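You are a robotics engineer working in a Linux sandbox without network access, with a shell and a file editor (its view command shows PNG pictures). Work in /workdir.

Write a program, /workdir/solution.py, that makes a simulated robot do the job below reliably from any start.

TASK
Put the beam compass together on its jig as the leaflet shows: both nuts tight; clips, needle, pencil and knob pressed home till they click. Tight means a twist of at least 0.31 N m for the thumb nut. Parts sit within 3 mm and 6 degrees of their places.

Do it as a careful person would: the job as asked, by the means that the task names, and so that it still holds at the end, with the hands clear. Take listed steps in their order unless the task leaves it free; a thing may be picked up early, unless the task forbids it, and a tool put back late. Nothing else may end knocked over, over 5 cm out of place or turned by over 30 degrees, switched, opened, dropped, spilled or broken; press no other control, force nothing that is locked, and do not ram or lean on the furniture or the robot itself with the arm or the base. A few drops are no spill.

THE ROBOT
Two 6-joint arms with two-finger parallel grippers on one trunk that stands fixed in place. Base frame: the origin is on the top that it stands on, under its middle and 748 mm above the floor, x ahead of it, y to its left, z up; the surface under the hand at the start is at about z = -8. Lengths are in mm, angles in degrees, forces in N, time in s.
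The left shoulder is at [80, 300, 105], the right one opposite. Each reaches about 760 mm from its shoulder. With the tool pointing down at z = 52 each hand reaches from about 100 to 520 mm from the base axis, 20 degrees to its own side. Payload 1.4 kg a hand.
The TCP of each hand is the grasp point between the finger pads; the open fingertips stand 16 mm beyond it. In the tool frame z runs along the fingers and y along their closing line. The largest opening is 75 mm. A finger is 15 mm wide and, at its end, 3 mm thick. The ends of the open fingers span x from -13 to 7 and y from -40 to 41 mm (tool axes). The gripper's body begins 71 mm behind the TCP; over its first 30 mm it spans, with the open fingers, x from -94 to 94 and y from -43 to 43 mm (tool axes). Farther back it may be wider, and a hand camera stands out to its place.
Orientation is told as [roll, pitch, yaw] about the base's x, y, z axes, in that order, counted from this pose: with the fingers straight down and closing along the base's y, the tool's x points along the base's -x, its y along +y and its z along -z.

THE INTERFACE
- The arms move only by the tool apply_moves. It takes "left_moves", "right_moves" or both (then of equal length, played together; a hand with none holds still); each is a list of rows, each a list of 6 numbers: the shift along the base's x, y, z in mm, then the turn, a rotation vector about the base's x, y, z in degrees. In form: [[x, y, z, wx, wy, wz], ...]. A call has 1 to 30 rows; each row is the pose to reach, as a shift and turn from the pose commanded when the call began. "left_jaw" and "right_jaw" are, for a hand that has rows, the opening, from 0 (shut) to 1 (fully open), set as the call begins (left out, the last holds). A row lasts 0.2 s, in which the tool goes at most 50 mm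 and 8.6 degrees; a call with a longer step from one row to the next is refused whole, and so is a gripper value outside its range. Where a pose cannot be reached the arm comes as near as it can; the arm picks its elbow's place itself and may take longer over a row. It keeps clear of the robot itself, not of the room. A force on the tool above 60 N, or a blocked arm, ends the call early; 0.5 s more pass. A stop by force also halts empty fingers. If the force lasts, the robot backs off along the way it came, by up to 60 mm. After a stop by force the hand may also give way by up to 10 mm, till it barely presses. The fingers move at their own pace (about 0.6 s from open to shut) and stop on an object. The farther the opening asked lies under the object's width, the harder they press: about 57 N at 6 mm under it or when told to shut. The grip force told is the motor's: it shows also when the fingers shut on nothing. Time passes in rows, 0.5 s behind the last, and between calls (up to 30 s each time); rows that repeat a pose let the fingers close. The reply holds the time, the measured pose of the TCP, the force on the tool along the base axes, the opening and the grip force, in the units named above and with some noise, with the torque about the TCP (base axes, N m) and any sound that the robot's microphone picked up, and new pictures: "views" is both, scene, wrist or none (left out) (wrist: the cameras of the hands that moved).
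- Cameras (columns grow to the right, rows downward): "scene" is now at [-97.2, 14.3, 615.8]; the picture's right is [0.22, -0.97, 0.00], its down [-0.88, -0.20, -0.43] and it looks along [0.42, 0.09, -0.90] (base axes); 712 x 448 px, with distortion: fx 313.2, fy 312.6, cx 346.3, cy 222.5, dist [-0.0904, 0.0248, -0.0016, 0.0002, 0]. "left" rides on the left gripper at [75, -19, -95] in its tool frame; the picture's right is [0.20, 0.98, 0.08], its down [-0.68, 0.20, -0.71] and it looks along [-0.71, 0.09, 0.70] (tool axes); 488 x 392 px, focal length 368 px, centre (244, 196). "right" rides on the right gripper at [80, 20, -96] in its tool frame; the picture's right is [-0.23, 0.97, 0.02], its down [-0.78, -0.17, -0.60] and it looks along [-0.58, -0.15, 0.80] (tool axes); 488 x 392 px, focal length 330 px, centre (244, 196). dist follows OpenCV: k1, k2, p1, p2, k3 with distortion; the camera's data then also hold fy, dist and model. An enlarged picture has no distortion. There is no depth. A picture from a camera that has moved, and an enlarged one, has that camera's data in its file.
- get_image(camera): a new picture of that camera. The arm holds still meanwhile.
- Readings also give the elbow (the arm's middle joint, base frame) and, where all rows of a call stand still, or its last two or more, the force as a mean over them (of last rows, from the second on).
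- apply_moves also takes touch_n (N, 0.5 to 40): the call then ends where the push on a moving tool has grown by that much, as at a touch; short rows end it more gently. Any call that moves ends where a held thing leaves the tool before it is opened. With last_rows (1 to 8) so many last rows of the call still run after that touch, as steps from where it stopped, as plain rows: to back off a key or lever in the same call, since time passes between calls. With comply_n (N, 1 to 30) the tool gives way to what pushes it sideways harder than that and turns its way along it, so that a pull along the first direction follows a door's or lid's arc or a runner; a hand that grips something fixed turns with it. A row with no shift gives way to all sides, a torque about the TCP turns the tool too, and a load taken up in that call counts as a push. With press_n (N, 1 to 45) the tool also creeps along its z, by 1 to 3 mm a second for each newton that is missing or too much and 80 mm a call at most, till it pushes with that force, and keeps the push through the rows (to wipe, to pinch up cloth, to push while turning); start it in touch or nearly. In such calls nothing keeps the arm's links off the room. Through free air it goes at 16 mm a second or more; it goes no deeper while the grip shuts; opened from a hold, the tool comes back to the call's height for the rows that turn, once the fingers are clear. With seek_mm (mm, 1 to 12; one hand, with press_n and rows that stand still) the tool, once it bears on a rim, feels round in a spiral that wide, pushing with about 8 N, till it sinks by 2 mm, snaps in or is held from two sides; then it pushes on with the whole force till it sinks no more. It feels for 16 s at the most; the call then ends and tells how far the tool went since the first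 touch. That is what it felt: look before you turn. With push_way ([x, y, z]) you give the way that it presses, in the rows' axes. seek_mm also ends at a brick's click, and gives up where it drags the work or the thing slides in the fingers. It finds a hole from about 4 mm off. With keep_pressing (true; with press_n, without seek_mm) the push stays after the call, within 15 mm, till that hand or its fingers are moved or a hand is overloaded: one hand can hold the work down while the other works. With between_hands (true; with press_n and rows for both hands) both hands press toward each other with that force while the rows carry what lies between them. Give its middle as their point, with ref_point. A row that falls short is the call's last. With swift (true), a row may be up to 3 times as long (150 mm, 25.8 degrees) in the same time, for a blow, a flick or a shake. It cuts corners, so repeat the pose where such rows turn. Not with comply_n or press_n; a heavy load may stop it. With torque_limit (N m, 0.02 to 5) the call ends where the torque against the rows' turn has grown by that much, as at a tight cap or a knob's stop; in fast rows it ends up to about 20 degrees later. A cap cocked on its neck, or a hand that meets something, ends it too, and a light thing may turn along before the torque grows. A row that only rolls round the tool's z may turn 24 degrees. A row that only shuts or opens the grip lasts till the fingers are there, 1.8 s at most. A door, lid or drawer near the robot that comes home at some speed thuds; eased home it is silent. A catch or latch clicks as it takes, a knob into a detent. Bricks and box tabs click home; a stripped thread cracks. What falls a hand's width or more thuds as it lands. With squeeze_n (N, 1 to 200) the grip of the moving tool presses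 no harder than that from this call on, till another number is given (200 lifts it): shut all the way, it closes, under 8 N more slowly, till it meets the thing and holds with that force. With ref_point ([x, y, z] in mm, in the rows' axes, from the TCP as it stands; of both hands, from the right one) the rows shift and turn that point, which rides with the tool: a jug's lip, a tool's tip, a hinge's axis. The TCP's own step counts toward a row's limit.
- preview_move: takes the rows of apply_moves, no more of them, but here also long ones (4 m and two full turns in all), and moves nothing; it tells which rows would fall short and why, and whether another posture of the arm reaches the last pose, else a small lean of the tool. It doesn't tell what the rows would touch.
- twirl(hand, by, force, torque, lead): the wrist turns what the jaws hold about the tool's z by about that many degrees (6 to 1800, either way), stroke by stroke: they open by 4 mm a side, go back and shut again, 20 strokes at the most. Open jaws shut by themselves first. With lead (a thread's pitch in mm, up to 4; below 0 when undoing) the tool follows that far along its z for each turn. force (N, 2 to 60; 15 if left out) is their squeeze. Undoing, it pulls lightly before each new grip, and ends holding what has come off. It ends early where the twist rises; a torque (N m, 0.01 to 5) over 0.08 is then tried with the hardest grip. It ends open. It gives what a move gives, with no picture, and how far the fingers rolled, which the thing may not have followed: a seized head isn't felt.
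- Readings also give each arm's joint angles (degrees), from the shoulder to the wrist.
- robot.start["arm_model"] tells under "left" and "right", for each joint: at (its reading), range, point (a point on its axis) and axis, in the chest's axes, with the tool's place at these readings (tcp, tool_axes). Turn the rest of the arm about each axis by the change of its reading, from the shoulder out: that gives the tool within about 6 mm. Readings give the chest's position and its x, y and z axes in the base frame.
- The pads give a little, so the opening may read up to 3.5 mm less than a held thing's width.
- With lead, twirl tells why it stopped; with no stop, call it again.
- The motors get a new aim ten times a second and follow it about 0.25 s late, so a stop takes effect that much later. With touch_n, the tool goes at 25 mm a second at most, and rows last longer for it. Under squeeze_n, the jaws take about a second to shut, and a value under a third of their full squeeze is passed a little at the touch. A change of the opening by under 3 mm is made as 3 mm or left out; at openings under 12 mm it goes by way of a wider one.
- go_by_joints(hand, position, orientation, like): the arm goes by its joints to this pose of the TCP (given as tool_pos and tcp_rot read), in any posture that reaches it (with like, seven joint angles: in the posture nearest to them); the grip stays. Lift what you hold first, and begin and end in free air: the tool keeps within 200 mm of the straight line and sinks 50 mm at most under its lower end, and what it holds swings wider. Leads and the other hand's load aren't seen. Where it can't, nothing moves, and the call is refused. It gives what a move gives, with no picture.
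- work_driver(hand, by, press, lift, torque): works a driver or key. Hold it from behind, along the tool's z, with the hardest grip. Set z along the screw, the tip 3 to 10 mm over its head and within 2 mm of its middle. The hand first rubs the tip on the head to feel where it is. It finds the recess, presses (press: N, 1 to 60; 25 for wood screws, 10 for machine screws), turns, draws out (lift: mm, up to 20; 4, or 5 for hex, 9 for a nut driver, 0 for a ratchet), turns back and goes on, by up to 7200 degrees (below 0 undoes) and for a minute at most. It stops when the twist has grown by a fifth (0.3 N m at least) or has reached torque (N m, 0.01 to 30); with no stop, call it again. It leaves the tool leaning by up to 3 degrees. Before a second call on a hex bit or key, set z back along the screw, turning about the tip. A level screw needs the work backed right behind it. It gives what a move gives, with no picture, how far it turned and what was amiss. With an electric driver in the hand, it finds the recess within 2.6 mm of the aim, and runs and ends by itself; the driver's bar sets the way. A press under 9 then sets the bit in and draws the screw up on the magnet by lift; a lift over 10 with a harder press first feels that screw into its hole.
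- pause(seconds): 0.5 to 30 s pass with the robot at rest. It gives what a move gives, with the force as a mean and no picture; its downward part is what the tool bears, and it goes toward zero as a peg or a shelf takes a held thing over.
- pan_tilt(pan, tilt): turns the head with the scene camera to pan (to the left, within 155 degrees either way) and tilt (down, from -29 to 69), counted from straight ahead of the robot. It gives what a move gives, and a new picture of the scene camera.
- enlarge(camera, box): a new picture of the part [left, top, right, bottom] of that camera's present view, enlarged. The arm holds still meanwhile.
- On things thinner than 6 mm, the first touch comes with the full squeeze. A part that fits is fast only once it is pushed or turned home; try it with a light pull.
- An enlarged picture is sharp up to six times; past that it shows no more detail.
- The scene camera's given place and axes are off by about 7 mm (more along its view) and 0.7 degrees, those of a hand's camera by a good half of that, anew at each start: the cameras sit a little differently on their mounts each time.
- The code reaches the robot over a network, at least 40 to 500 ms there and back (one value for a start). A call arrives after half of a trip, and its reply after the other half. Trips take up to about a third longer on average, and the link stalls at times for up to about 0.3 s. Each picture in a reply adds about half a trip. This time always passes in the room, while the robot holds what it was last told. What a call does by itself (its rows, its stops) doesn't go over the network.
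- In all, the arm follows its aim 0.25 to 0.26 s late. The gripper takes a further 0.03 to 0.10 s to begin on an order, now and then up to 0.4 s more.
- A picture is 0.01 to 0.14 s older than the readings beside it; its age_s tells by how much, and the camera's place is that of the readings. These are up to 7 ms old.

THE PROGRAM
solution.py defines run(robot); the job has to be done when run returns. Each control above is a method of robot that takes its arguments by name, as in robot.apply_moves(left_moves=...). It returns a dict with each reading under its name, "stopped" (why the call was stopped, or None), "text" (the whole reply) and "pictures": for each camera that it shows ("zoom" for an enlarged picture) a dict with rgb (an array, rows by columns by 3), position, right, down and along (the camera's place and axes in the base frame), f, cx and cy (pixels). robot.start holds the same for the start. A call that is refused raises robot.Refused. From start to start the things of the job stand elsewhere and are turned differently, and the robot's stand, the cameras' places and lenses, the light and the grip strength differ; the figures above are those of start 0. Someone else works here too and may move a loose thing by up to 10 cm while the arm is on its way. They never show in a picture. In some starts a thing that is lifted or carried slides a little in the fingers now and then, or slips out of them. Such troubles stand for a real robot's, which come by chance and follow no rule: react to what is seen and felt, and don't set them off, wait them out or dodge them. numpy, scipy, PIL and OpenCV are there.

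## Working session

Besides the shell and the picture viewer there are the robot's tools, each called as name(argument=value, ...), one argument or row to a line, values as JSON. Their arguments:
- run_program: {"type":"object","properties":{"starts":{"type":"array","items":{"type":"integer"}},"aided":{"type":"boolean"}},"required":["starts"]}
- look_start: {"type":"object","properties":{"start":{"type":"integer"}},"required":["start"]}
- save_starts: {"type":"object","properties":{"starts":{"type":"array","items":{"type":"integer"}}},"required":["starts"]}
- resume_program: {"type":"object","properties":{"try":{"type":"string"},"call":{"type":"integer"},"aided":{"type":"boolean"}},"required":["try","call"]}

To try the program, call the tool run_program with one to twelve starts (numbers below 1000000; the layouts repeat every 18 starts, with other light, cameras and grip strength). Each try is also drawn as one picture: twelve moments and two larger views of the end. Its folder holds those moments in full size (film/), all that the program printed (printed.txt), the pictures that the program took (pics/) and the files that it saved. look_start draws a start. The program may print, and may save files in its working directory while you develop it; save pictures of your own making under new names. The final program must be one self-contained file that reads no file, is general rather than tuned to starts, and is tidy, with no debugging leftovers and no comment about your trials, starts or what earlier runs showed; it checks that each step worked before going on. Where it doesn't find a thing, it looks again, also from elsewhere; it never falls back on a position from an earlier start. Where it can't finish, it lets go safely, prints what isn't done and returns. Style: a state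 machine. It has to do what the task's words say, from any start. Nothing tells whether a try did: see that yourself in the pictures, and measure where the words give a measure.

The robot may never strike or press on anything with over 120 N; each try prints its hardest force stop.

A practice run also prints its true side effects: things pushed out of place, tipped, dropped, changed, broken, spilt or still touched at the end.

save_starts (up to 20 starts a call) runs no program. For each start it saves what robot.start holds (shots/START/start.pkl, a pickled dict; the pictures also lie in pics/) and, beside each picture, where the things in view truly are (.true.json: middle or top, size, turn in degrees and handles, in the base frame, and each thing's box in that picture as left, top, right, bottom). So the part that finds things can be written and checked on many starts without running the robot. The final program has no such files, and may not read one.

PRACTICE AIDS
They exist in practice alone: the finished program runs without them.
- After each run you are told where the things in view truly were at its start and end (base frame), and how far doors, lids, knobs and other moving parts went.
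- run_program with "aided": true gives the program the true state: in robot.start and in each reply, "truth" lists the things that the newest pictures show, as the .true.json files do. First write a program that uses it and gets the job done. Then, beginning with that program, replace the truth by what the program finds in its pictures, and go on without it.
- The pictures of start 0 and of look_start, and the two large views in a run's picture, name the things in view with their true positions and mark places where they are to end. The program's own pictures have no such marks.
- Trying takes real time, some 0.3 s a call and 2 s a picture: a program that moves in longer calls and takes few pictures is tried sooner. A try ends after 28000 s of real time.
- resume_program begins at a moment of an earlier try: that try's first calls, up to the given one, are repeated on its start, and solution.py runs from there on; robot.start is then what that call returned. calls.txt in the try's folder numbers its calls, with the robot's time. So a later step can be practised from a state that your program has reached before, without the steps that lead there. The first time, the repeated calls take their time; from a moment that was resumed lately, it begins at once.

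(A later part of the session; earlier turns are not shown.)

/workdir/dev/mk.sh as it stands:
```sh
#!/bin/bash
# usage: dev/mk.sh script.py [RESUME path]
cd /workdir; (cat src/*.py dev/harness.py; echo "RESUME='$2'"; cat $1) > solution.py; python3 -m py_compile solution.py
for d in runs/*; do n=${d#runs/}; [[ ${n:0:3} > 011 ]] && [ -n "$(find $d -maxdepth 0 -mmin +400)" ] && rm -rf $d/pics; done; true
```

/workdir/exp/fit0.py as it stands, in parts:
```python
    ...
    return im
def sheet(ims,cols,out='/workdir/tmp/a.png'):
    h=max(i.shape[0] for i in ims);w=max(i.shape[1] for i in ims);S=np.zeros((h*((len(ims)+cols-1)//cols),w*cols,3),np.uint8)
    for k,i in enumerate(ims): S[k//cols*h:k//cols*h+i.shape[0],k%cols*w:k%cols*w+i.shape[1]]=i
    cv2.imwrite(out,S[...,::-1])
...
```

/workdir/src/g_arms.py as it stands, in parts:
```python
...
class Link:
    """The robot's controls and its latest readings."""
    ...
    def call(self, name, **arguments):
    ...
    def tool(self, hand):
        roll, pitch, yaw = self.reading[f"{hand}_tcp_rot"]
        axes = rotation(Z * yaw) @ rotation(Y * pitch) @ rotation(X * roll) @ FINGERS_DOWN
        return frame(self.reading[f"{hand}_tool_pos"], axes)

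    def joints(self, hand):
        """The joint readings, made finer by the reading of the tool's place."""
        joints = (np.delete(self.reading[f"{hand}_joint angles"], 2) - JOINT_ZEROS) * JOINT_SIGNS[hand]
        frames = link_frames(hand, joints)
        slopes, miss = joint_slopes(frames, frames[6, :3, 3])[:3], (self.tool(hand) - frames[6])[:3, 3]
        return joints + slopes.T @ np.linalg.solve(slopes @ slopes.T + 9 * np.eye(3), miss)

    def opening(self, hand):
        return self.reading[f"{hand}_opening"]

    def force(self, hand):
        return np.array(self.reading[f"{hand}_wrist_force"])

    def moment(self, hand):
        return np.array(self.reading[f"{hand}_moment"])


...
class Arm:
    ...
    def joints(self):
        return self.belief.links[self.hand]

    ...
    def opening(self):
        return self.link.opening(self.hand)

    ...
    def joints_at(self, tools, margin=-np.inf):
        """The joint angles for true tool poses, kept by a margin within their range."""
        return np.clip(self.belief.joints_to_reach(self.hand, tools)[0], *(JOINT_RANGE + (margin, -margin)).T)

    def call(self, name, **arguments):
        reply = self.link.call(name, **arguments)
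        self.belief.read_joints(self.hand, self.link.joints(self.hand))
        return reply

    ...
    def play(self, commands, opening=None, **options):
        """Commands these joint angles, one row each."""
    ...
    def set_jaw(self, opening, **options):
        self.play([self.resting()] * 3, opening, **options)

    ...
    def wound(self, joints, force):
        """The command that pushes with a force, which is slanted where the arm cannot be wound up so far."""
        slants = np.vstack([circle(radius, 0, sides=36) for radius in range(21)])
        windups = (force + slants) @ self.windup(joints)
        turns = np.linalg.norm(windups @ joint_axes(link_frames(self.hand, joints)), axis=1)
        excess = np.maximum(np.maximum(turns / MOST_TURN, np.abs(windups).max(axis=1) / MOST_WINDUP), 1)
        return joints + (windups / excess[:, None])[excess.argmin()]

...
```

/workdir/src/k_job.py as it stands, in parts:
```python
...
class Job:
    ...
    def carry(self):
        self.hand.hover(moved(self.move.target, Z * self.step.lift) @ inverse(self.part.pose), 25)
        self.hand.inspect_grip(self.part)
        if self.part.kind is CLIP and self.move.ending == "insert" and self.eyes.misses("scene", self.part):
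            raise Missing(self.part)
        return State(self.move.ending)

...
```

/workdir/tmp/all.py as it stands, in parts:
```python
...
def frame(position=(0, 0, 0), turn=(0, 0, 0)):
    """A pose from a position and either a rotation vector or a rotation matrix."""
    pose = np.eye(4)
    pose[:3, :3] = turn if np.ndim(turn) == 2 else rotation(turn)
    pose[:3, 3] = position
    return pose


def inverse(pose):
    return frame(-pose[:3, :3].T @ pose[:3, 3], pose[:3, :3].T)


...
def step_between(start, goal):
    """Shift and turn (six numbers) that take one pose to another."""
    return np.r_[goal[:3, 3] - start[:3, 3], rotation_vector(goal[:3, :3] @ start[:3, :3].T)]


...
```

View /workdir/runs/057_start261/film.png

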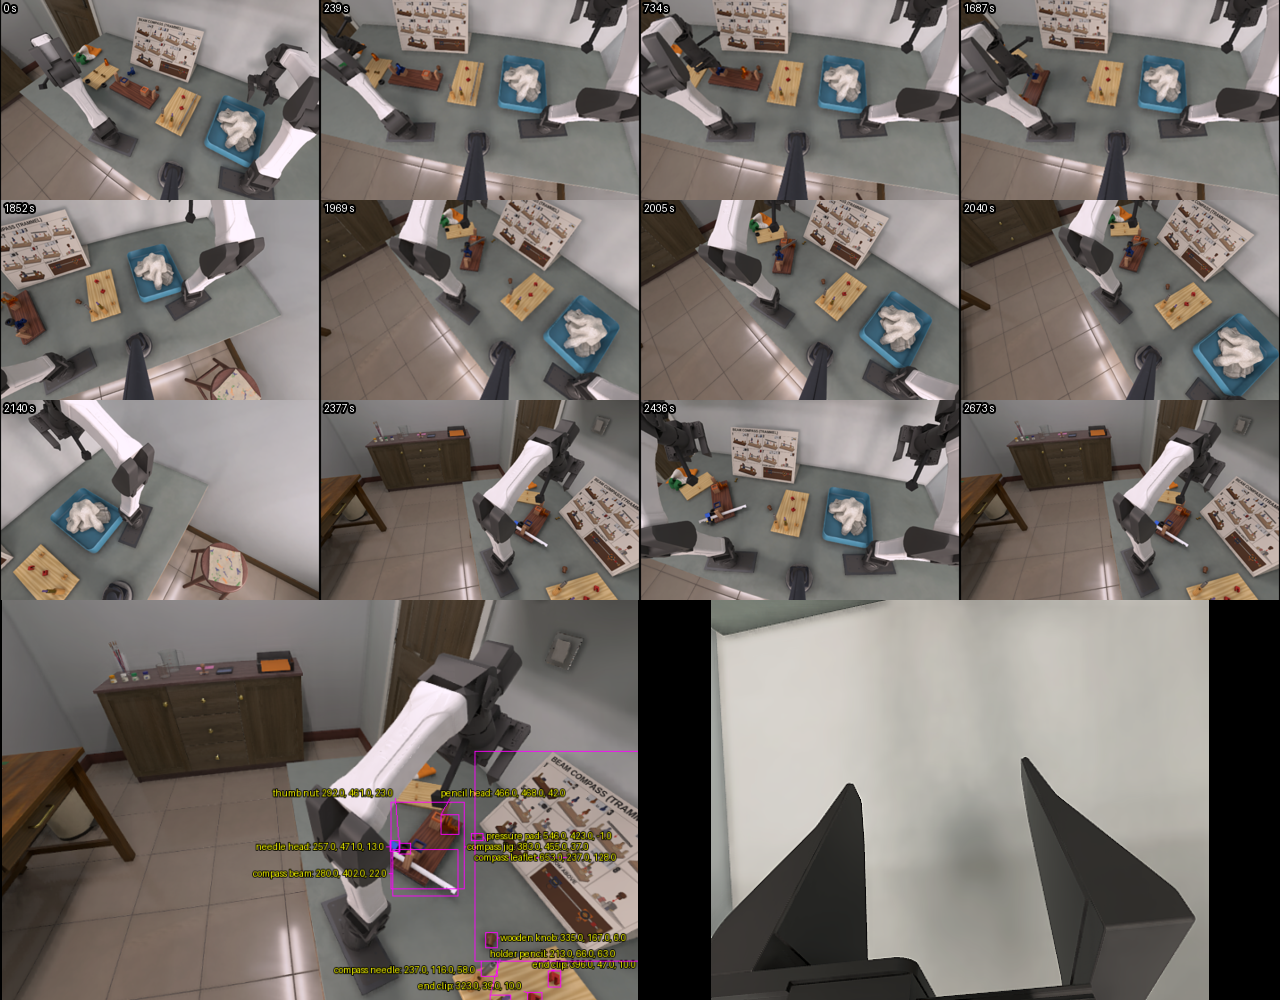

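View /workdir/runs/057_start257/film.png

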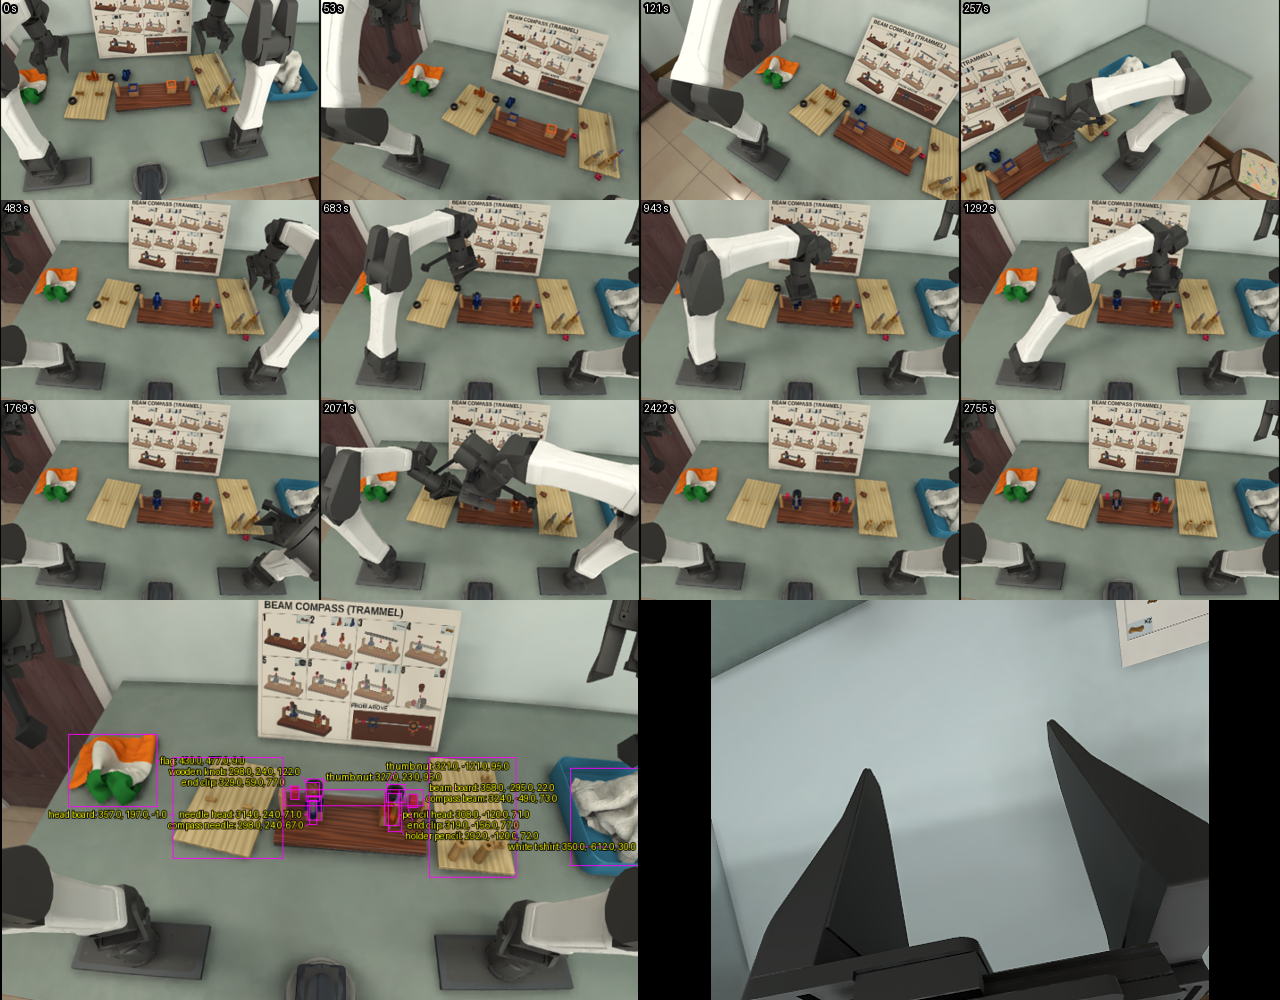

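```bash
cd /workdir && ls runs/057_start261/pics | grep png | sort -n | awk -F_ '{printf "%s ",$1}' | cut -c1-200; echo; cat runs/057_start261/pics/1430_zoom.json | tr -d ' \n' | cut -c1-500; echo; awk '$1>=480 && $1<=900 {printf "%s%s ", ($1%10==0? "\n"$1"@"$2":":""), substr($4,1,1)}' runs/057_start261/calls.txt | paste -sd' ' | fold -w 200
```

```text
000 000 000 007 008 009 010 011 012 013 014 015 017 018 019 020 021 022 024 025 026 027 028 029 030 031 032 033 034 035 037 038 039 040 041 043 044 045 046 047 048 049 051 052 053 054 055 056 057 058 

{"position":[-90.8,53.9,632.2],"right":[0.6148,-0.7887,0.0],"down":[-0.592,-0.4615,-0.6607],"along":[0.5211,0.4062,-0.7506],"f":1257.1,"cx":375.2,"cy":301.2,"age_s":0.117}

 480@701.9:e a e a a a a a a e  490@728.2:a a e a a a a a a e  500@758.1:a a e a a a a g a a  510@782.6:a a a a a a a a a a  520@794.1:a a a a e a a e a e  530@810.9:a a a g a a a a a a  540@822.6:a a
 a a a a a a a a  550@833.4:e a e a a a g a a a  560@847.3:a a a a a a a a a a  570@858.9:a a a e a e a a a g  580@871.7:a a a a a a a a a a  590@883.3:a a a a a a e a e a  600@895.6:e a a a g a a a a
 a  610@907.7:a a a a a a a a a a  620@919.4:a e a e a e a a a g  630@931.8:a a a a a a a a a a  640@943.3:a a a a a a e a e a  650@955.4:e a a a g a a a a a  660@967.7:a a a a a a a a a a  670@979.6:
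a e a e a a a g a a  680@992.1:a a a a a a a a a a  690@1003.7:a a a a e a e a e a  700@1015.9:e a a a g a a a a a  710@1028.1:a a a a a a a a a a  720@1039.9:a e a e a a a g a a  730@1052.6:a a a a a
 a a a a a  740@1064.4:a a a a e a e a e a  750@1077.0:a a g a a a a a a a  760@1088.5:a a a a a a a a a e  770@1101.5:a e a e a a a g a a  780@1112.8:a a a a a a a a a a  790@1124.5:a a a a e a e a e
 a  800@1135.5:e a a a g a a a a a  810@1147.9:a a a a a a a a a a  820@1159.7:a e a e a e a a a g  830@1172.2:a a a a a a a a a a  840@1183.8:a a a a a a e a e a  850@1196.0:e a a a g a a a a a  860@
1208.6:a a a a a a a a a a  870@1220.4:a e a e a a a g a a  880@1233.3:a a a a a a a a a a  890@1244.9:a a a a e a e a a a  900@1257.6:g 
```

```bash
cd /workdir && cat > dev/pp.py <<'EOF'
# pp.py cols width run call call ... : the program's own pictures of a plain run, by call number
import sys,glob,cv2,numpy as np
cols,width=int(sys.argv[1]),int(sys.argv[2]); ims=[]
for a in sys.argv[3:]:
    if ':' in a:
        r,s=a.split(':'); d=f'/workdir/runs/{r}_start{s}'; continue
    c=int(a); fs=[]
    while not fs and c<int(a)+40:
        fs=glob.glob(f'{d}/pics/{c:03d}_*.png'); c+=1
    im=cv2.resize(cv2.imread(fs[0]),(width,int(width*0.8)),interpolation=cv2.INTER_AREA)
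    cv2.putText(im,f'{s}:{c-1}',(2,12),0,0.45,(0,255,255),1); ims.append(im)
while len(ims)%cols: ims.append(ims[0]*0)
cv2.imwrite('/workdir/tmp/a.png',np.vstack([np.hstack(ims[i:i+cols]) for i in range(0,len(ims),cols)]))
EOF
python3 dev/pp.py 4 380 057:261 480 492 502 524 529 550 573 596 621 744 895 1150
```

```text
(no output)
```

View /workdir/tmp/a.png

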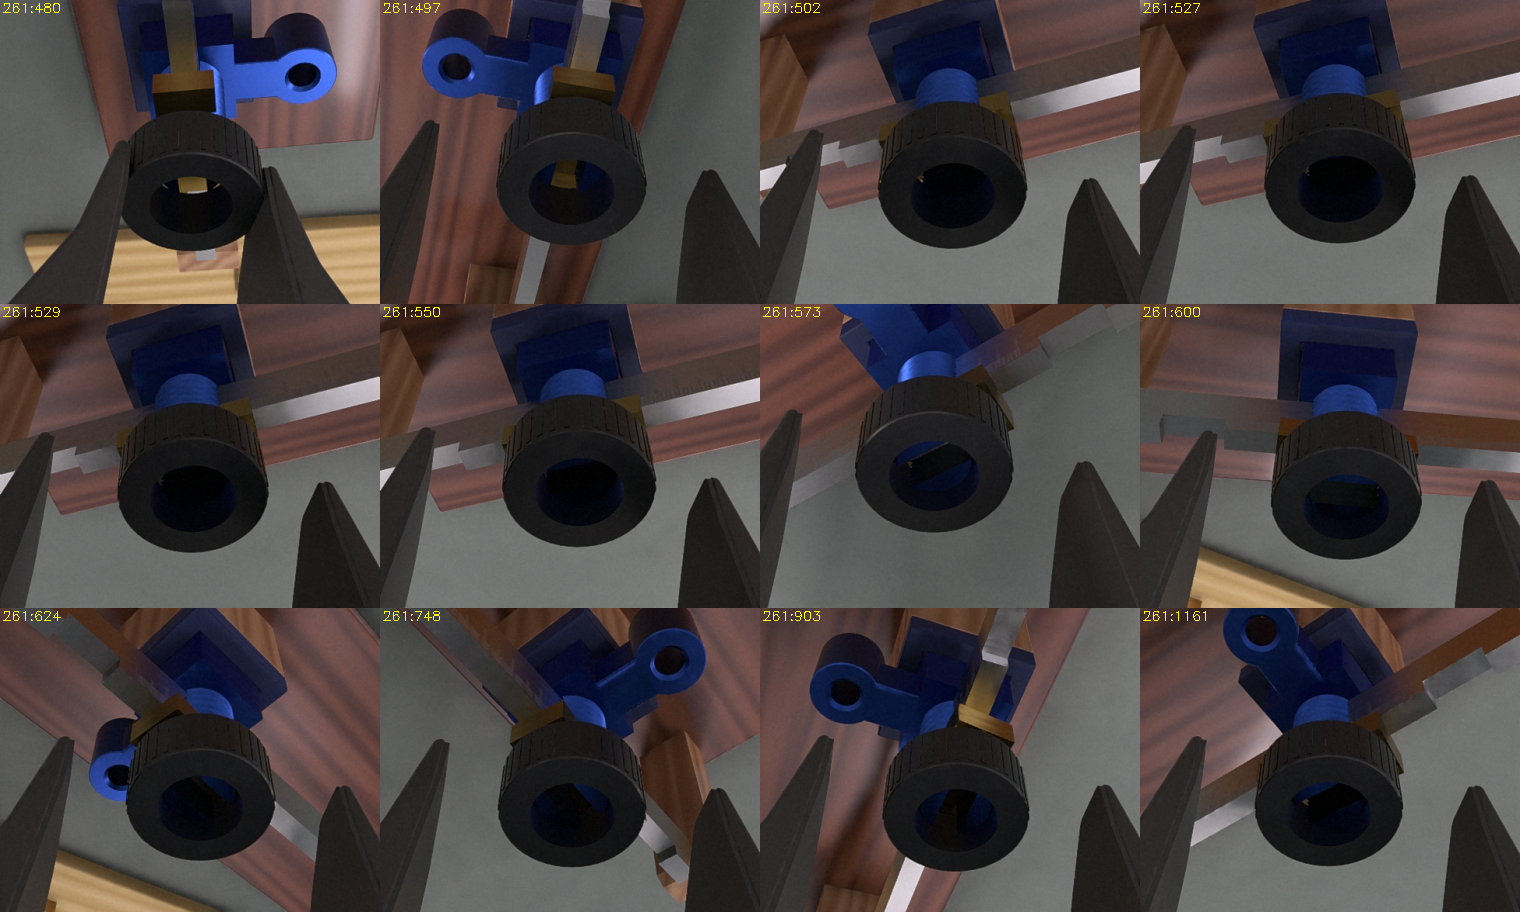

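```bash
cd /workdir && cat dev/harness.py | head -150; cat dev/full.py; grep -n -i "moment\|wind\|torque" runs/056_start220/log.txt | head -30
```

```text
# ===================== development harness (not part of the final program)
import pickle, os, sys, time, traceback, re
np.set_printoptions(precision=2, suppress=True, linewidth=200)
class Dev: calls=0; file=None; link=None; truth={}; last=None; job=None
def log(*a):
    if Dev.file is None: Dev.file=open('log.txt','w',buffering=1)
    print(f"{Dev.calls} {Dev.link.reading['time_s'] if Dev.link else 0:.0f}s",*a,file=Dev.file)
_call=Link.call
def call(self,name,**k):
    Dev.link=self; Dev.calls+=1
    try: r=_call(self,name,**k)
    except Trouble as e: log('REFUSED',e); raise
    for t in r.get('truth') or []: Dev.truth[t['name'],tuple(t.get('centre',()))]=dict(t,call=Dev.calls)
    if name=='preview_move' and 'short' in r['text']: log('  preview',r['text'][:330].replace('\n',' | '))
    if name not in('enlarge','get_image','preview_move'):
        extra=[l for l in r['text'].split('\n') if l and not re.match(r'(time_s|left_|right_|chest|head pan|truth|stops so far|.*joints allow)',l)]
        if r['stopped'] or (extra and name!='pan_tilt') or name in('twirl',) or 'sound' in r: log('  CALL',name,{a:b for a,b in k.items() if 'moves' not in a},' | '.join(extra)[:400])
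    return r
Link.call=call
_sight=Eyes.sight
def sight(self,pic,t,*a):
    s=_sight(self,pic,t,*a); Dev.sights=getattr(Dev,'sights',[])[-3:]+[s]; return s
Eyes.sight=sight
_observe=Eyes.observe
def observe(self,pic,t,*a):
    Dev.sights=[]; B=self.belief; M0,S0=B.relative(self.viewer(pic),t); D0=B.doubt(S0); r=_observe(self,pic,t,*a); M,_=B.relative(self.viewer(pic),t)
    d=step_between(M0,M)
    log('   see',pic.camera,t.name,r,' '.join(f'[{s.score:.2f} e{s.edges:.2f} b{s.bare_edges:.2f} c{s.colour:.2f} sh{s.share:.2f} su{s.surprise:.0f}]' for s in Dev.sights if s),f'd {length(d[:3]):.1f}mm {length(d[3:]):.1f}deg')
    if DUMP: 
        os.makedirs('dump',exist_ok=True); sh={id(v):k for k,v in _shared().items()}
        pickle.dump(dict(camera=pic.camera,white=pic.white,f=pic.focal,c=pic.centre+.5,jpg=cv2.imencode('.jpg',pic.rgb[...,::-1],[1,95,cv2.IMWRITE_JPEG_SAMPLING_FACTOR,cv2.IMWRITE_JPEG_SAMPLING_FACTOR_444])[1],kind=sh[id(t.kind)],M0=M0,M=M,doubt=D0,ok=r,best=max(filter(None,Dev.sights),key=lambda s:s.score).pose if any(Dev.sights) else None,
            screens=[(_shapes()[id(a)],b,c) for a,b,c in self.screens(pic,t,M0)]),open(f'dump/{Dev.calls:04d}_{t.name.replace(" ","")}.pkl','wb'))
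    if OVERLAYS:
        if not hasattr(pic,'ov'): pic.ov=pic.rgb.copy(); pic.n=Dev.calls
        o=Outline(pic,t.kind.shape,M,self.screens(pic,t,M),600); q=np.round(o.pixels).astype(int)
        for dx,dy in((0,0),(1,0),(0,1),(1,1)): pic.ov[q[:,1]+dy,q[:,0]+dx]=(0,255,0) if r else (255,0,255)
        os.makedirs('ov',exist_ok=True); cv2.imwrite(f'ov/{pic.n:04d}.jpg',pic.ov[...,::-1])
    return r
Eyes.observe=observe
OVERLAYS=True; DUMP=False
def _shapes(): return {**{id(v.shape):k+'.shape' for k,v in globals().items() if isinstance(v,Kind)},**{id(v):f'FINGERS[{k}]' for k,v in FINGERS.items()},**{id(v):f'ARM_BODY[{k}]' for k,v in ARM_BODY.items()},id(CAMERA_BODY):'CAMERA_BODY'}
def _shared(): return {k:v for k,v in globals().items() if isinstance(v,(Kind,Shape)) or (isinstance(v,type) and v.__module__==Kind.__module__)}
def checkpoint(job,tag):
    ids={id(v):k for k,v in _shared().items()}; ids[id(job.link.robot)]='robot'; ids[id(job.finder.tiles)]='tiles'
    class P(pickle.Pickler):
        def persistent_id(s,o): return ids.get(id(o))
    os.makedirs('ck',exist_ok=True)
    with open(f'ck/{Dev.calls}.pkl','wb') as f: P(f).dump((job,Dev.calls,Dev.truth))
    log('CHECKPOINT',tag,f'cpu {time.process_time():.0f}')
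def restore(path,robot):
    class U(pickle.Unpickler):
        def persistent_load(s,k): return robot if k=='robot' else {} if k=='tiles' else globals()[k]
    job,Dev.calls,Dev.truth=U(open(path,'rb')).load(); Dev.link=job.link
    if 'hand' not in job.__dict__: job.hand=job.hands[job.move.hand if job.move else 'left']
    job.__dict__.setdefault('upright',False); job.__dict__.setdefault('helping_steps',[]); job.assembly.board=job.things['beam board']
    if int(re.search(r'runs/(\d+)',path)[1])<39:
        for h in job.hands.values(): h.arm.lags={w:FRICTION_LAG.copy() for w in(-1,1)}
    b=job.things['head board']
    if not b.kind.fittings:
        a,c=b.kind.shape.high[:2]; b.kind=head_board_kind(min(a,c),max(a,c))
        if a>c: b.pose=b.pose@frame(turn=Z*90); job.belief.placed={}
    return job
def photo(job,cam,point,border,tag=''):
    p=job.eyes.snap(cam,np.array(point,float),border); os.makedirs('ov',exist_ok=True); cv2.imwrite(f'ov/{Dev.calls:04d}.jpg',p.rgb[...,::-1]); log('photo',cam,tag)
def watcher(J,hand,point,dist=260):
    v=J.hands[hand].viewpoints(point,dist); cams=J.belief.frames(hand,v)[:,6]@J.eyes.mount[hand]; other=J.hands[HANDS[hand=='left']].arm.pose[:3,3]
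    d=np.linalg.norm(J.belief.frames(hand,v)[:,6,:2,3]-other[:2],axis=1)-0.5*cams[:,2,3]; J.hands[hand].arm.travel(v[d.argmax()],75)
def run(robot):
    try: main(robot)
    except Exception: log('\n'.join(l for l in traceback.format_exc().split('\n') if not l.startswith('    '))); print('crashed')
    log('END cpu',round(time.process_time()))
    if QUIET: robot.pan_tilt(pan=0,tilt=-29)
QUIET=True
def aim(self,look,miss,allowed,tries,*a):
    def m():
        s,p=miss(); ax=unit(allowed.T); log('  miss',ax@s,'F',self.link.force(self.name)); Dev.n+=1; return s,p
    Dev.n=0; r=_aim(self,look,m,allowed,tries,*a)
    if tries>5 or r>1: log(' aim',Dev.n,round(r,1))
    return r
_aim=Hand.aim; Hand.aim=aim
def _wrap(name):
    f=getattr(Job,name)
    def g(J):
        if name in('choose_step','insert','press','brace','screw','recover','set_down','hand_over','carry','inspect','take'): checkpoint(J,name+(' '+J.step.part if J.todo else ''))
        t=time.process_time(); step=J.step if J.todo else None
        try: r=f(J)
        except Trouble as e:
            log('TROUBLE',name,e)
            if len(J.attempt.setbacks)>=MAXTROUBLE: raise RuntimeError('too many')
            raise
        if name=='survey': log('SURVEY',round(J.belief.scale,3),*[f"{t.name}{carry(J.belief.pose(t),t.kind.shape.middle).round() if t.located else ' MISSING'}" for t in J.things.values()])
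        if name=='stand_up' and not J.upright: log('STOOD UP',J.hand.name,round(J.move.cost,1))
        if name=='inspect':
            for s in STEPS: log('FINAL',s.part,J.assembly.offset(s).round(1))
        if name in('plan','approach','brace','press','hand_over') and J.move: m=J.move; log('PLAN',step.part,m.hand,m.ending,f'cost {m.cost:.1f} open {m.opening:.0f} lean {angle_between((J.belief.pose(J.part)@m.tool)[:3,2],-Z):.0f}/{angle_between((m.target@m.tool)[:3,2],-Z) if m.target is not None else 0:.0f} cpu {time.process_time()-t:.1f}')
        if name in('insert','verify','place'): log(name.upper(),step.part,J.assembly.offset(step).round(1))
        return r
    g.__name__=name; setattr(Job,name,g)
MAXTROUBLE=20
def examine(self,c,t,p):
    r=_examine(self,c,t,p); log('  exam',c,t.name,round(r[0],2),carry(r[1],t.kind.shape.middle).round(),'up',r[1][2,:3].round(1)); return r
_examine=Finder.examine; Finder.examine=examine
for _s in State:
    if _s.value and hasattr(Job,_s.value): _wrap(_s.value)
def wind(self,step,g):
    a=self.arm.joints[5]; h=self.assembly.height(step); r=_wind(self,step,g); log(' wind',round(h,1),round(a-self.arm.joints[5]),r); return r
_wind=Hand.wind; Hand.wind=wind
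def push(self,q,f):
    p=self.pose; r=_push(self,q,f); log('  push',self.hand[0],f.round(),'F',self.link.force(self.hand).round(),self.link.moment(self.hand).round(1),'d',step_between(p,self.pose).round(1),self.link.clicked); return r
_push=Arm.push; Arm.push=push
def dip(self,point,depth,*a):
    z=self.pose[2,3]; _dip(self,point,depth,*a); log(' dip',round(depth,1),round(z-self.pose[2,3],1),self.link.force(self.hand))
_dip=Arm.dip; Arm.dip=dip
def nudge(self,steps):
    q=self.motors.copy(); _nudge(self,steps); log('  nudge',steps,'got',self.motors-q)
_nudge=Arm.nudge; Arm.nudge=nudge
def follow(self,way,pace,*a,**k):
    q=self.joints.copy(); lags={w:l.copy() for w,l in self.lags.items()}; _follow(self,way,pace,*a,**k)
    if k.get('free',True):
        with open('lags.txt','a') as f: print(*np.r_[HANDS.index(self.hand),pace,self.joints,joint_loads(self.hand,self.joints),self.ways,way[-1]-(way[-2] if len(way)>1 else q),np.where(self.ways>0,lags[1],lags[-1])+(way[-1]-self.joints)*self.ways].round(2),file=f)
_follow=Arm.follow; Arm.follow=follow
def settle(self,t):
    p=self.belief.pose(t)[:3,3].copy(); _settle(self,t); log('  exam settle',t.name,(self.belief.pose(t)[:3,3]-p).round(1))
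def watch(self,step,*c):
    r=_watch(self,step,*c)
    if sys._getframe(1).f_code.co_name=='tipped': log(' tipped',self.offset(step).round(1))
    return r
_watch=Assembly.watch; Assembly.watch=watch
_settle=Finder.settle; Finder.settle=settle
def main(robot):
    global QUIET
    Job(robot).run(); QUIET=False
461:342 506s  wind 6.4 75 False
475:354 535s  wind 6.3 227 False
489:366 565s  wind 5.3 227 False
498:376 593s  wind 4.4 227 False
512:388 623s  wind 3.5 226 False
521:398 650s  wind 2.6 227 False
535:410 683s  wind 1.5 227 False
544:419 708s   CALL apply_moves {'swift': False, 'squeeze_n': 20, 'torque_limit': 0.2} stopped in row 6 (left hand): the torque grew by the amount asked; the commanded pose is now the measured one
545:426 716s  wind 0.5 140 True
610:466 773s  wind 8.0 72 False
624:476 797s  wind 6.2 179 False
638:486 822s  wind 5.4 178 False
652:496 846s  wind 4.7 178 False
691:516 880s  wind 3.9 182 False
715:530 908s  wind 3.2 182 False
734:542 935s  wind 2.5 181 False
753:554 961s  wind 1.8 182 False
767:564 986s  wind 1.1 185 False
781:574 1008s   CALL apply_moves {'swift': False, 'squeeze_n': 20, 'torque_limit': 0.2} stopped in row 8 (left hand): the torque grew by the amount asked; the commanded pose is now the measured one
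782:581 1016s  wind 0.4 168 True
```

```bash
cd /workdir && cat > exp/t1.py <<'EOF'
def main(robot):
    L=Link(robot); h='left'; T0=L.tool(h); ax=T0[:3,2]
    def show(tag):
        print(tag,'M',L.moment(h),'F',L.force(h),'d',step_between(T0,L.tool(h)).round(1),'q',L.joints(h).round(1),L.opening(h),L.reading['left_gripper_force'])
    show('start'); print(T0.round(2))
    for k in range(15):
        L.call('apply_moves',left_moves=[[0,0,0,0,0,-3]]*2,ref_point=(L.tool(h)[:3,2]*14).tolist(),squeeze_n=200); show(k)
    L.call('get_image',camera='scene')
EOF
dev/mk.sh exp/t1.py
```

```text
(no output)
```

resume_program(
  try="057_start261",
  call=507,
  aided=true,
)

```text
start 261: the program ran to its end; ended at 799 s after 17 calls; force stops 0; side effects: beam nut is still touched; picture: runs/058_start261/film.png
truly, at the start (base frame, mm): needle head middle [479.0, 407.0, 21.0], turned -134.0 degrees; pencil head middle [511.0, 609.0, 30.0], turned 129.0 degrees; compass beam middle [313.0, 2.0, 19.0], turned 169.0 degrees; pressure pad middle [409.0, 629.0, 16.0], turned -103.0 degrees; pressure pad middle [393.0, 559.0, 16.0], turned -103.0 degrees; thumb nut middle [325.0, 631.0, 11.0], turned 23.0 degrees; end clip middle [323.0, 38.0, 10.0], turned 132.0 degrees; thumb nut middle [335.0, 520.0, 2.0], turned -40.0 degrees; end clip middle [396.0, 47.0, 10.0], turned 36.0 degrees; compass needle middle [236.0, 115.0, 58.0], turned -154.0 degrees; holder pencil middle [213.0, 65.0, 63.0], turned 43.0 degrees; wooden knob middle [412.0, 205.0, 7.0], turned -157.0 degrees; white t-shirt middle [294.0, -238.0, 34.0], its own corners (two of the hem, then the upper outer ends) [[307.0, -178.0, 1.0], [298.0, -240.0, 1.0], [194.0, -257.0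, 1.0], [380.0, -207.0, 1.0]], the middle of its top edge [272.0, -326.0, 3.0], 19% lying open; laundry tray middle [289.0, -236.0, 25.0], turned -102.0 degrees; head board middle [407.0, 592.0, 4.0], turned -103.0 degrees; compass jig middle [344.0, 324.0, 37.0], turned -102.0 degrees
truly, at the end (base frame, mm): pencil head middle [264.0, 298.0, 74.0], turned -132.0 degrees; pressure pad middle [273.0, 290.0, 88.0], turned -132.0 degrees; thumb nut middle [325.0, 631.0, 11.0], turned 23.0 degrees; thumb nut middle [368.0, 394.0, 98.0], turned 168.0 degrees; head board middle [407.0, 592.0, 4.0], turned -103.0 degrees
start M [ 0.04  0.01 -0.03] F [0.3 1.3 1.3] d [0. 0. 0. 0. 0. 0.] q [  9.   15.8  -0.6 -16.1   1.2 -56.7] 28.4 15.9
[[ -0.67   0.74   0.01 373.4 ]
 [  0.74   0.67   0.02 390.4 ]
 [  0.01   0.02  -1.   113.1 ]
 [  0.     0.     0.     1.  ]]
0 M [0.02 0.03 0.21] F [ 3.  -0.6  3.6] d [ 0.4 -0.4  0.1  0.   0.  -1. ] q [  8.9  15.8  -0.6 -16.1   1.2 -57.6] 28.1 51.7
1 M [ 0.01 -0.01  0.51] F [ 5.9 -0.4  3.6] d [ 0.5 -0.3  0.1 -0.2  0.1 -2.5] q [  8.9  15.6  -0.5 -16.    1.  -59.1] 28.1 52.2
2 M [0.03 0.11 0.62] F [7.2 0.5 3.7] d [ 0.4 -0.4  0.2 -0.1  0.  -4.8] q [  8.8  15.1   0.1 -16.2   0.9 -61.3] 28.1 52.3
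3 M [-0.06  0.11  0.59] F [ 7.1 -0.5  4.3] d [-0.3 -0.3  0.3 -0.2 -0.1 -7.4] q [  8.7  14.4   1.  -16.6   0.9 -63.8] 28.1 52.0
4 M [-0.01  0.01  0.57] F [6.9 0.8 4.4] d [ -1.    0.2   0.1  -0.2  -0.  -10.6] q [  8.6  13.9   1.8 -16.7   0.8 -67. ] 28.1 52.4
5 M [-0.01 -0.01  0.52] F [5.4 0.9 3.7] d [ -1.9   0.3   0.2  -0.2   0.1 -13.6] q [  8.5  13.3   2.5 -16.7   0.8 -69.9] 28.1 52.1
6 M [0.07 0.02 0.55] F [5.  0.  2.8] d [ -1.8   1.3   0.2  -0.3   0.4 -16.6] q [  8.5  13.2   2.7 -16.5   0.8 -72.8] 28.1 52.7
7 M [0.04 0.03 0.6 ] F [5.9 0.1 3.9] d [ -2.6   1.3   0.3  -0.2   0.3 -19.3] q [  8.5  12.3   3.7 -16.9   0.8 -75.5] 28.1 52.3
8 M [0.09 0.01 0.52] F [ 6.  -0.3  3.2] d [ -3.    1.7   0.2  -0.3   0.4 -22.9] q [  8.5  11.8   4.4 -16.9   0.7 -79.2] 28.1 52.7
9 M [0.07 0.06 0.57] F [5.6 0.1 3.1] d [ -2.6   2.    0.2  -0.3   0.7 -25.8] q [  8.5  11.5   4.7 -16.8   0.7 -82. ] 28.1 52.0
10 M [0.09 0.   0.54] F [4.8 0.4 3.9] d [ -2.8   2.3   0.2  -0.2   0.9 -28.7] q [  8.5  11.1   5.2 -16.8   0.7 -84.9] 28.1 52.2
11 M [-0.02  0.1   0.59] F [5.2 0.6 3. ] d [ -3.8   2.    0.3  -0.2   0.8 -31.5] q [  8.5  10.3   6.1 -17.    0.7 -87.7] 28.1 52.1
12 M [0.   0.04 0.61] F [3.5 0.3 3.5] d [ -4.6   2.2   0.2  -0.2   0.9 -34.7] q [  8.5   9.7   6.9 -17.1   0.7 -90.9] 28.1 52.1
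13 M [-0.04  0.04  0.6 ] F [ 5.5 -0.3  4.6] d [ -4.4   2.    0.2  -0.3   0.9 -37.5] q [  8.5   9.3   7.4 -17.1   0.6 -93.7] 28.1 52.7
14 M [0.   0.04 0.59] F [5.4 0.4 3.4] d [ -3.7   2.    0.3  -0.3   1.  -40.8] q [  8.5   8.9   7.7 -17.1   0.6 -97. ] 28.1 52.4
```

```bash
cd /workdir && cat > exp/t2.py <<'EOF'
def main(robot):
    J=Job(robot); L=J.link; h='left'; A=J.hands[h].arm; T0=L.tool(h)
    def show(tag):
        print(tag,'M',L.moment(h),'F',L.force(h),'d',step_between(T0,L.tool(h)).round(1),'q',L.joints(h).round(1),L.opening(h),L.reading['left_gripper_force'])
    show('start'); P=A.pose; c=frame(carry(P,13*Z))
    for k in range(1,9):
        q=A.joints_at(c@frame(turn=-3*k*Z)@inverse(c)@P)
        A.play([A.wound(q,-Z*35*max(L.moment(h)[2],0))]*2,squeeze_n=200); show(k)
        if L.moment(h)[2]>0.95: break
    A.set_jaw(0); show('rest'); A.set_jaw(56); show('open')
    L.call('get_image',camera='left')
EOF
dev/mk.sh exp/t2.py
```

```text
(no output)
```

resume_program(
  try="057_start261",
  call=507,
  aided=true,
)

```text
start 261: the program ran to its end; ended at 782 s after 1 calls; force stops 0; side effects: beam nut is still touched; picture: runs/059_start261/film.png
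truly, at the start (base frame, mm): needle head middle [479.0, 407.0, 21.0], turned -134.0 degrees; pencil head middle [511.0, 609.0, 30.0], turned 129.0 degrees; compass beam middle [313.0, 2.0, 19.0], turned 169.0 degrees; pressure pad middle [409.0, 629.0, 16.0], turned -103.0 degrees; pressure pad middle [393.0, 559.0, 16.0], turned -103.0 degrees; thumb nut middle [325.0, 631.0, 11.0], turned 23.0 degrees; end clip middle [323.0, 38.0, 10.0], turned 132.0 degrees; thumb nut middle [335.0, 520.0, 2.0], turned -40.0 degrees; end clip middle [396.0, 47.0, 10.0], turned 36.0 degrees; compass needle middle [236.0, 115.0, 58.0], turned -154.0 degrees; holder pencil middle [213.0, 65.0, 63.0], turned 43.0 degrees; wooden knob middle [412.0, 205.0, 7.0], turned -157.0 degrees; white t-shirt middle [294.0, -238.0, 34.0], its own corners (two of the hem, then the upper outer ends) [[307.0, -178.0, 1.0], [298.0, -240.0, 1.0], [194.0, -257.0, 1.0], [380.0, -207.0, 1.0]], the middle of its top edge [272.0, -326.0, 3.0], 19% lying open; laundry tray middle [289.0, -236.0, 25.0], turned -102.0 degrees; head board middle [407.0, 592.0, 4.0], turned -103.0 degrees; compass jig middle [344.0, 324.0, 37.0], turned -102.0 degrees
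truly, at the end (base frame, mm): needle head middle [360.0, 393.0, 74.0], turned -103.0 degrees; pencil head middle [332.0, 255.0, 74.0], turned -102.0 degrees; compass beam middle [358.0, 321.0, 76.0], turned -101.0 degrees; pressure pad middle [344.0, 252.0, 88.0], turned -101.0 degrees; pressure pad middle [372.0, 391.0, 88.0], turned -102.0 degrees; thumb nut middle [372.0, 391.0, 98.0], turned -151.0 degrees; wooden knob middle [412.0, 205.0, 7.0], turned -157.0 degrees; compass jig middle [344.0, 324.0, 37.0], turned -102.0 degrees; head board middle [407.0, 592.0, 4.0], turned -103.0 degrees; compass leaflet middle [642.0, 241.0, 128.0], turned -97.0 degrees; beam board middle [322.0, 48.0, 26.0], turned -101.0 degrees
crashed
```

```bash
cd /workdir; tail -8 runs/059_start261/log.txt; sed -i "s/    J=Job(robot); L=J.link; h='left'; A=J.hands\[h\].arm; T0=L.tool(h)/    L=Link(robot); h='left'; A=Arm(h,L,Belief([]),None); T0=L.tool(h)/" exp/t2.py; dev/mk.sh exp/t2.py; sed -n 1,3p exp/t2.py; sed -n '/^class Belief/,/def scale/p' src/e_belief.py
```

```text
0 0s Traceback (most recent call last):
  File "solution.py", line 3133, in run
  File "solution.py", line 3196, in main
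  File "solution.py", line 2671, in __init__
  File "solution.py", line 1074, in __init__
KeyError: 'left'

0 0s END cpu 0
def main(robot):
    L=Link(robot); h='left'; A=Arm(h,L,Belief([]),None); T0=L.tool(h)
    def show(tag):
class Belief:
    """One Kalman filter over the kit's size, the errors of the arms and cameras, and the poses of all things."""

    def __init__(self, things):
        self.things, self.slots, self.joints, self.links, self.placed = things, {}, {}, {}, {}
        unknowns = [("scale", [0.045], 1), ("scene", [5, 5, 9, 0.6, 0.6, 0.6], 0)]
        for hand in HANDS:
            unknowns += [((hand, "foot"), [5, 5, 5, 0.8, 0.8, 0.1], 0), ((hand, "joints"), [1.5, 1.5, 2, 3, 2, 3], 0),
                         ((hand, "sag"), [0, 0.06, 0.08, 0.3, 0.4, 0], [0, 0.05, 0.1, 0.2, 0.7, 0]),
                         ((hand, "play"), JOINT_PLAY, 0), ((hand, "camera"), [2.6, 2.6, 4.6, 0.35, 0.35, 0.35], 0)]
        for thing in things:
            unknowns += [(thing, np.ones(6), 0), ((thing, "size"), [0.001 + 0.08 / thing.kind.shape.radius], 0)]
        self.values = np.concatenate([np.broadcast_to(value, len(sigma)) for _, sigma, value in unknowns]) * 1.0
        self.covariance = np.diag(np.concatenate([sigma for _, sigma, _ in unknowns]) ** 2)
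        for (name, sigma, _), end in zip(unknowns, np.cumsum([len(sigma) for _, sigma, _ in unknowns])):
            self.slots[name] = slice(end - len(sigma), end)
        self.first_values, self.first_covariance = self.values.copy(), self.covariance.copy()

    @property
    def scale(self):
```

resume_program(
  try="057_start261",
  call=507,
  aided=true,
)

```text
start 261: the program ran to its end; ended at 794 s after 12 calls; force stops 0; side effects: the hand isn't clear of beam nut; picture: runs/060_start261/film.png
truly, at the start (base frame, mm): needle head middle [479.0, 407.0, 21.0], turned -134.0 degrees; pencil head middle [511.0, 609.0, 30.0], turned 129.0 degrees; compass beam middle [313.0, 2.0, 19.0], turned 169.0 degrees; pressure pad middle [409.0, 629.0, 16.0], turned -103.0 degrees; pressure pad middle [393.0, 559.0, 16.0], turned -103.0 degrees; thumb nut middle [325.0, 631.0, 11.0], turned 23.0 degrees; end clip middle [323.0, 38.0, 10.0], turned 132.0 degrees; thumb nut middle [335.0, 520.0, 2.0], turned -40.0 degrees; end clip middle [396.0, 47.0, 10.0], turned 36.0 degrees; compass needle middle [236.0, 115.0, 58.0], turned -154.0 degrees; holder pencil middle [213.0, 65.0, 63.0], turned 43.0 degrees; wooden knob middle [412.0, 205.0, 7.0], turned -157.0 degrees; white t-shirt middle [294.0, -238.0, 34.0], its own corners (two of the hem, then the upper outer ends) [[307.0, -178.0, 1.0], [298.0, -240.0, 1.0], [194.0, -257.0, 1.0], [380.0, -207.0, 1.0]], the middle of its top edge [272.0, -326.0, 3.0], 19% lying open; laundry tray middle [289.0, -236.0, 25.0], turned -102.0 degrees; head board middle [407.0, 592.0, 4.0], turned -103.0 degrees; compass jig middle [344.0, 324.0, 37.0], turned -102.0 degrees
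truly, at the end (base frame, mm): needle head middle [360.0, 393.0, 74.0], turned -103.0 degrees; pencil head middle [332.0, 255.0, 74.0], turned -102.0 degrees; compass beam middle [358.0, 321.0, 76.0], turned -102.0 degrees; pressure pad middle [344.0, 252.0, 87.0], turned -102.0 degrees; pressure pad middle [373.0, 391.0, 87.0], turned -104.0 degrees; thumb nut middle [373.0, 390.0, 98.0], turned -166.0 degrees; wooden knob middle [412.0, 205.0, 7.0], turned -157.0 degrees; compass jig middle [344.0, 324.0, 37.0], turned -102.0 degrees; compass leaflet middle [642.0, 241.0, 128.0], turned -97.0 degrees; beam board middle [322.0, 48.0, 26.0], turned -101.0 degrees
start M [ 0.04  0.01 -0.03] F [0.3 1.3 1.3] d [0. 0. 0. 0. 0. 0.] q [  9.   15.8  -0.6 -16.1   1.2 -56.7] 28.4 15.9
1 M [0.02 0.02 0.21] F [ 3.4 -0.6  3.8] d [ 0.4 -0.3  0.1  0.   0.  -1. ] q [  8.9  15.8  -0.6 -16.1   1.2 -57.6] 28.1 51.7
2 M [-0.1   0.11  0.5 ] F [ 5.7 -1.   9.9] d [ 0.5 -1.1 -1.1 -0.4 -0.  -2.4] q [  8.8  15.5  -0.1 -16.4   0.8 -58.9] 28.1 52.3
3 M [0.15 0.24 0.61] F [ 4.2  0.3 18.2] d [ 0.7 -1.7 -2.2 -0.7 -0.2 -4.7] q [  8.8  15.1   0.7 -16.8   0.4 -61.2] 28.1 52.1
4 M [0.18 0.18 0.68] F [ 3.2 -0.1 20.8] d [ 0.1 -2.  -2.9 -0.8 -0.3 -7.1] q [  8.7  14.6   1.5 -17.1   0.2 -63.5] 28.1 52.3
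5 M [0.31 0.13 0.73] F [ 2.3 -0.5 23.3] d [-1.2 -2.5 -4.1 -1.  -0.2 -9.5] q [  8.6  13.9   2.5 -17.5   0.  -65.9] 28.1 52.3
6 M [0.24 0.24 0.81] F [ 3.2 -0.2 24.8] d [ -1.5  -2.7  -4.4  -1.1  -0.4 -12.3] q [  8.5  13.4   3.3 -17.8  -0.1 -68.5] 28.1 52.2
7 M [0.32 0.22 0.91] F [ 4.1 -0.7 27.8] d [ -1.7  -2.7  -5.3  -1.2  -0.5 -14.8] q [  8.5  12.8   4.1 -18.2  -0.4 -71. ] 28.1 51.5
8 M [0.35 0.16 0.91] F [ 3.7 -0.2 29.8] d [ -1.9  -3.1  -8.   -1.4  -0.3 -17.5] q [  8.5  12.5   5.1 -18.7  -0.6 -73.7] 28.1 51.9
rest M [ 0.03 -0.04  0.12] F [-1.4 -0.7  3.2] d [ -0.8  -0.7  -0.5  -0.5  -1.4 -17.3] q [  8.5  11.6   4.6 -18.6   0.  -73.5] 28.1 51.6
open M [0.03 0.01 0.02] F [-0.3  0.7 -1.4] d [ -1.1  -0.1   0.   -0.4  -1.4 -17.2] q [  8.6  11.5   4.6 -18.5   0.1 -73.5] 56.2 0.0
```

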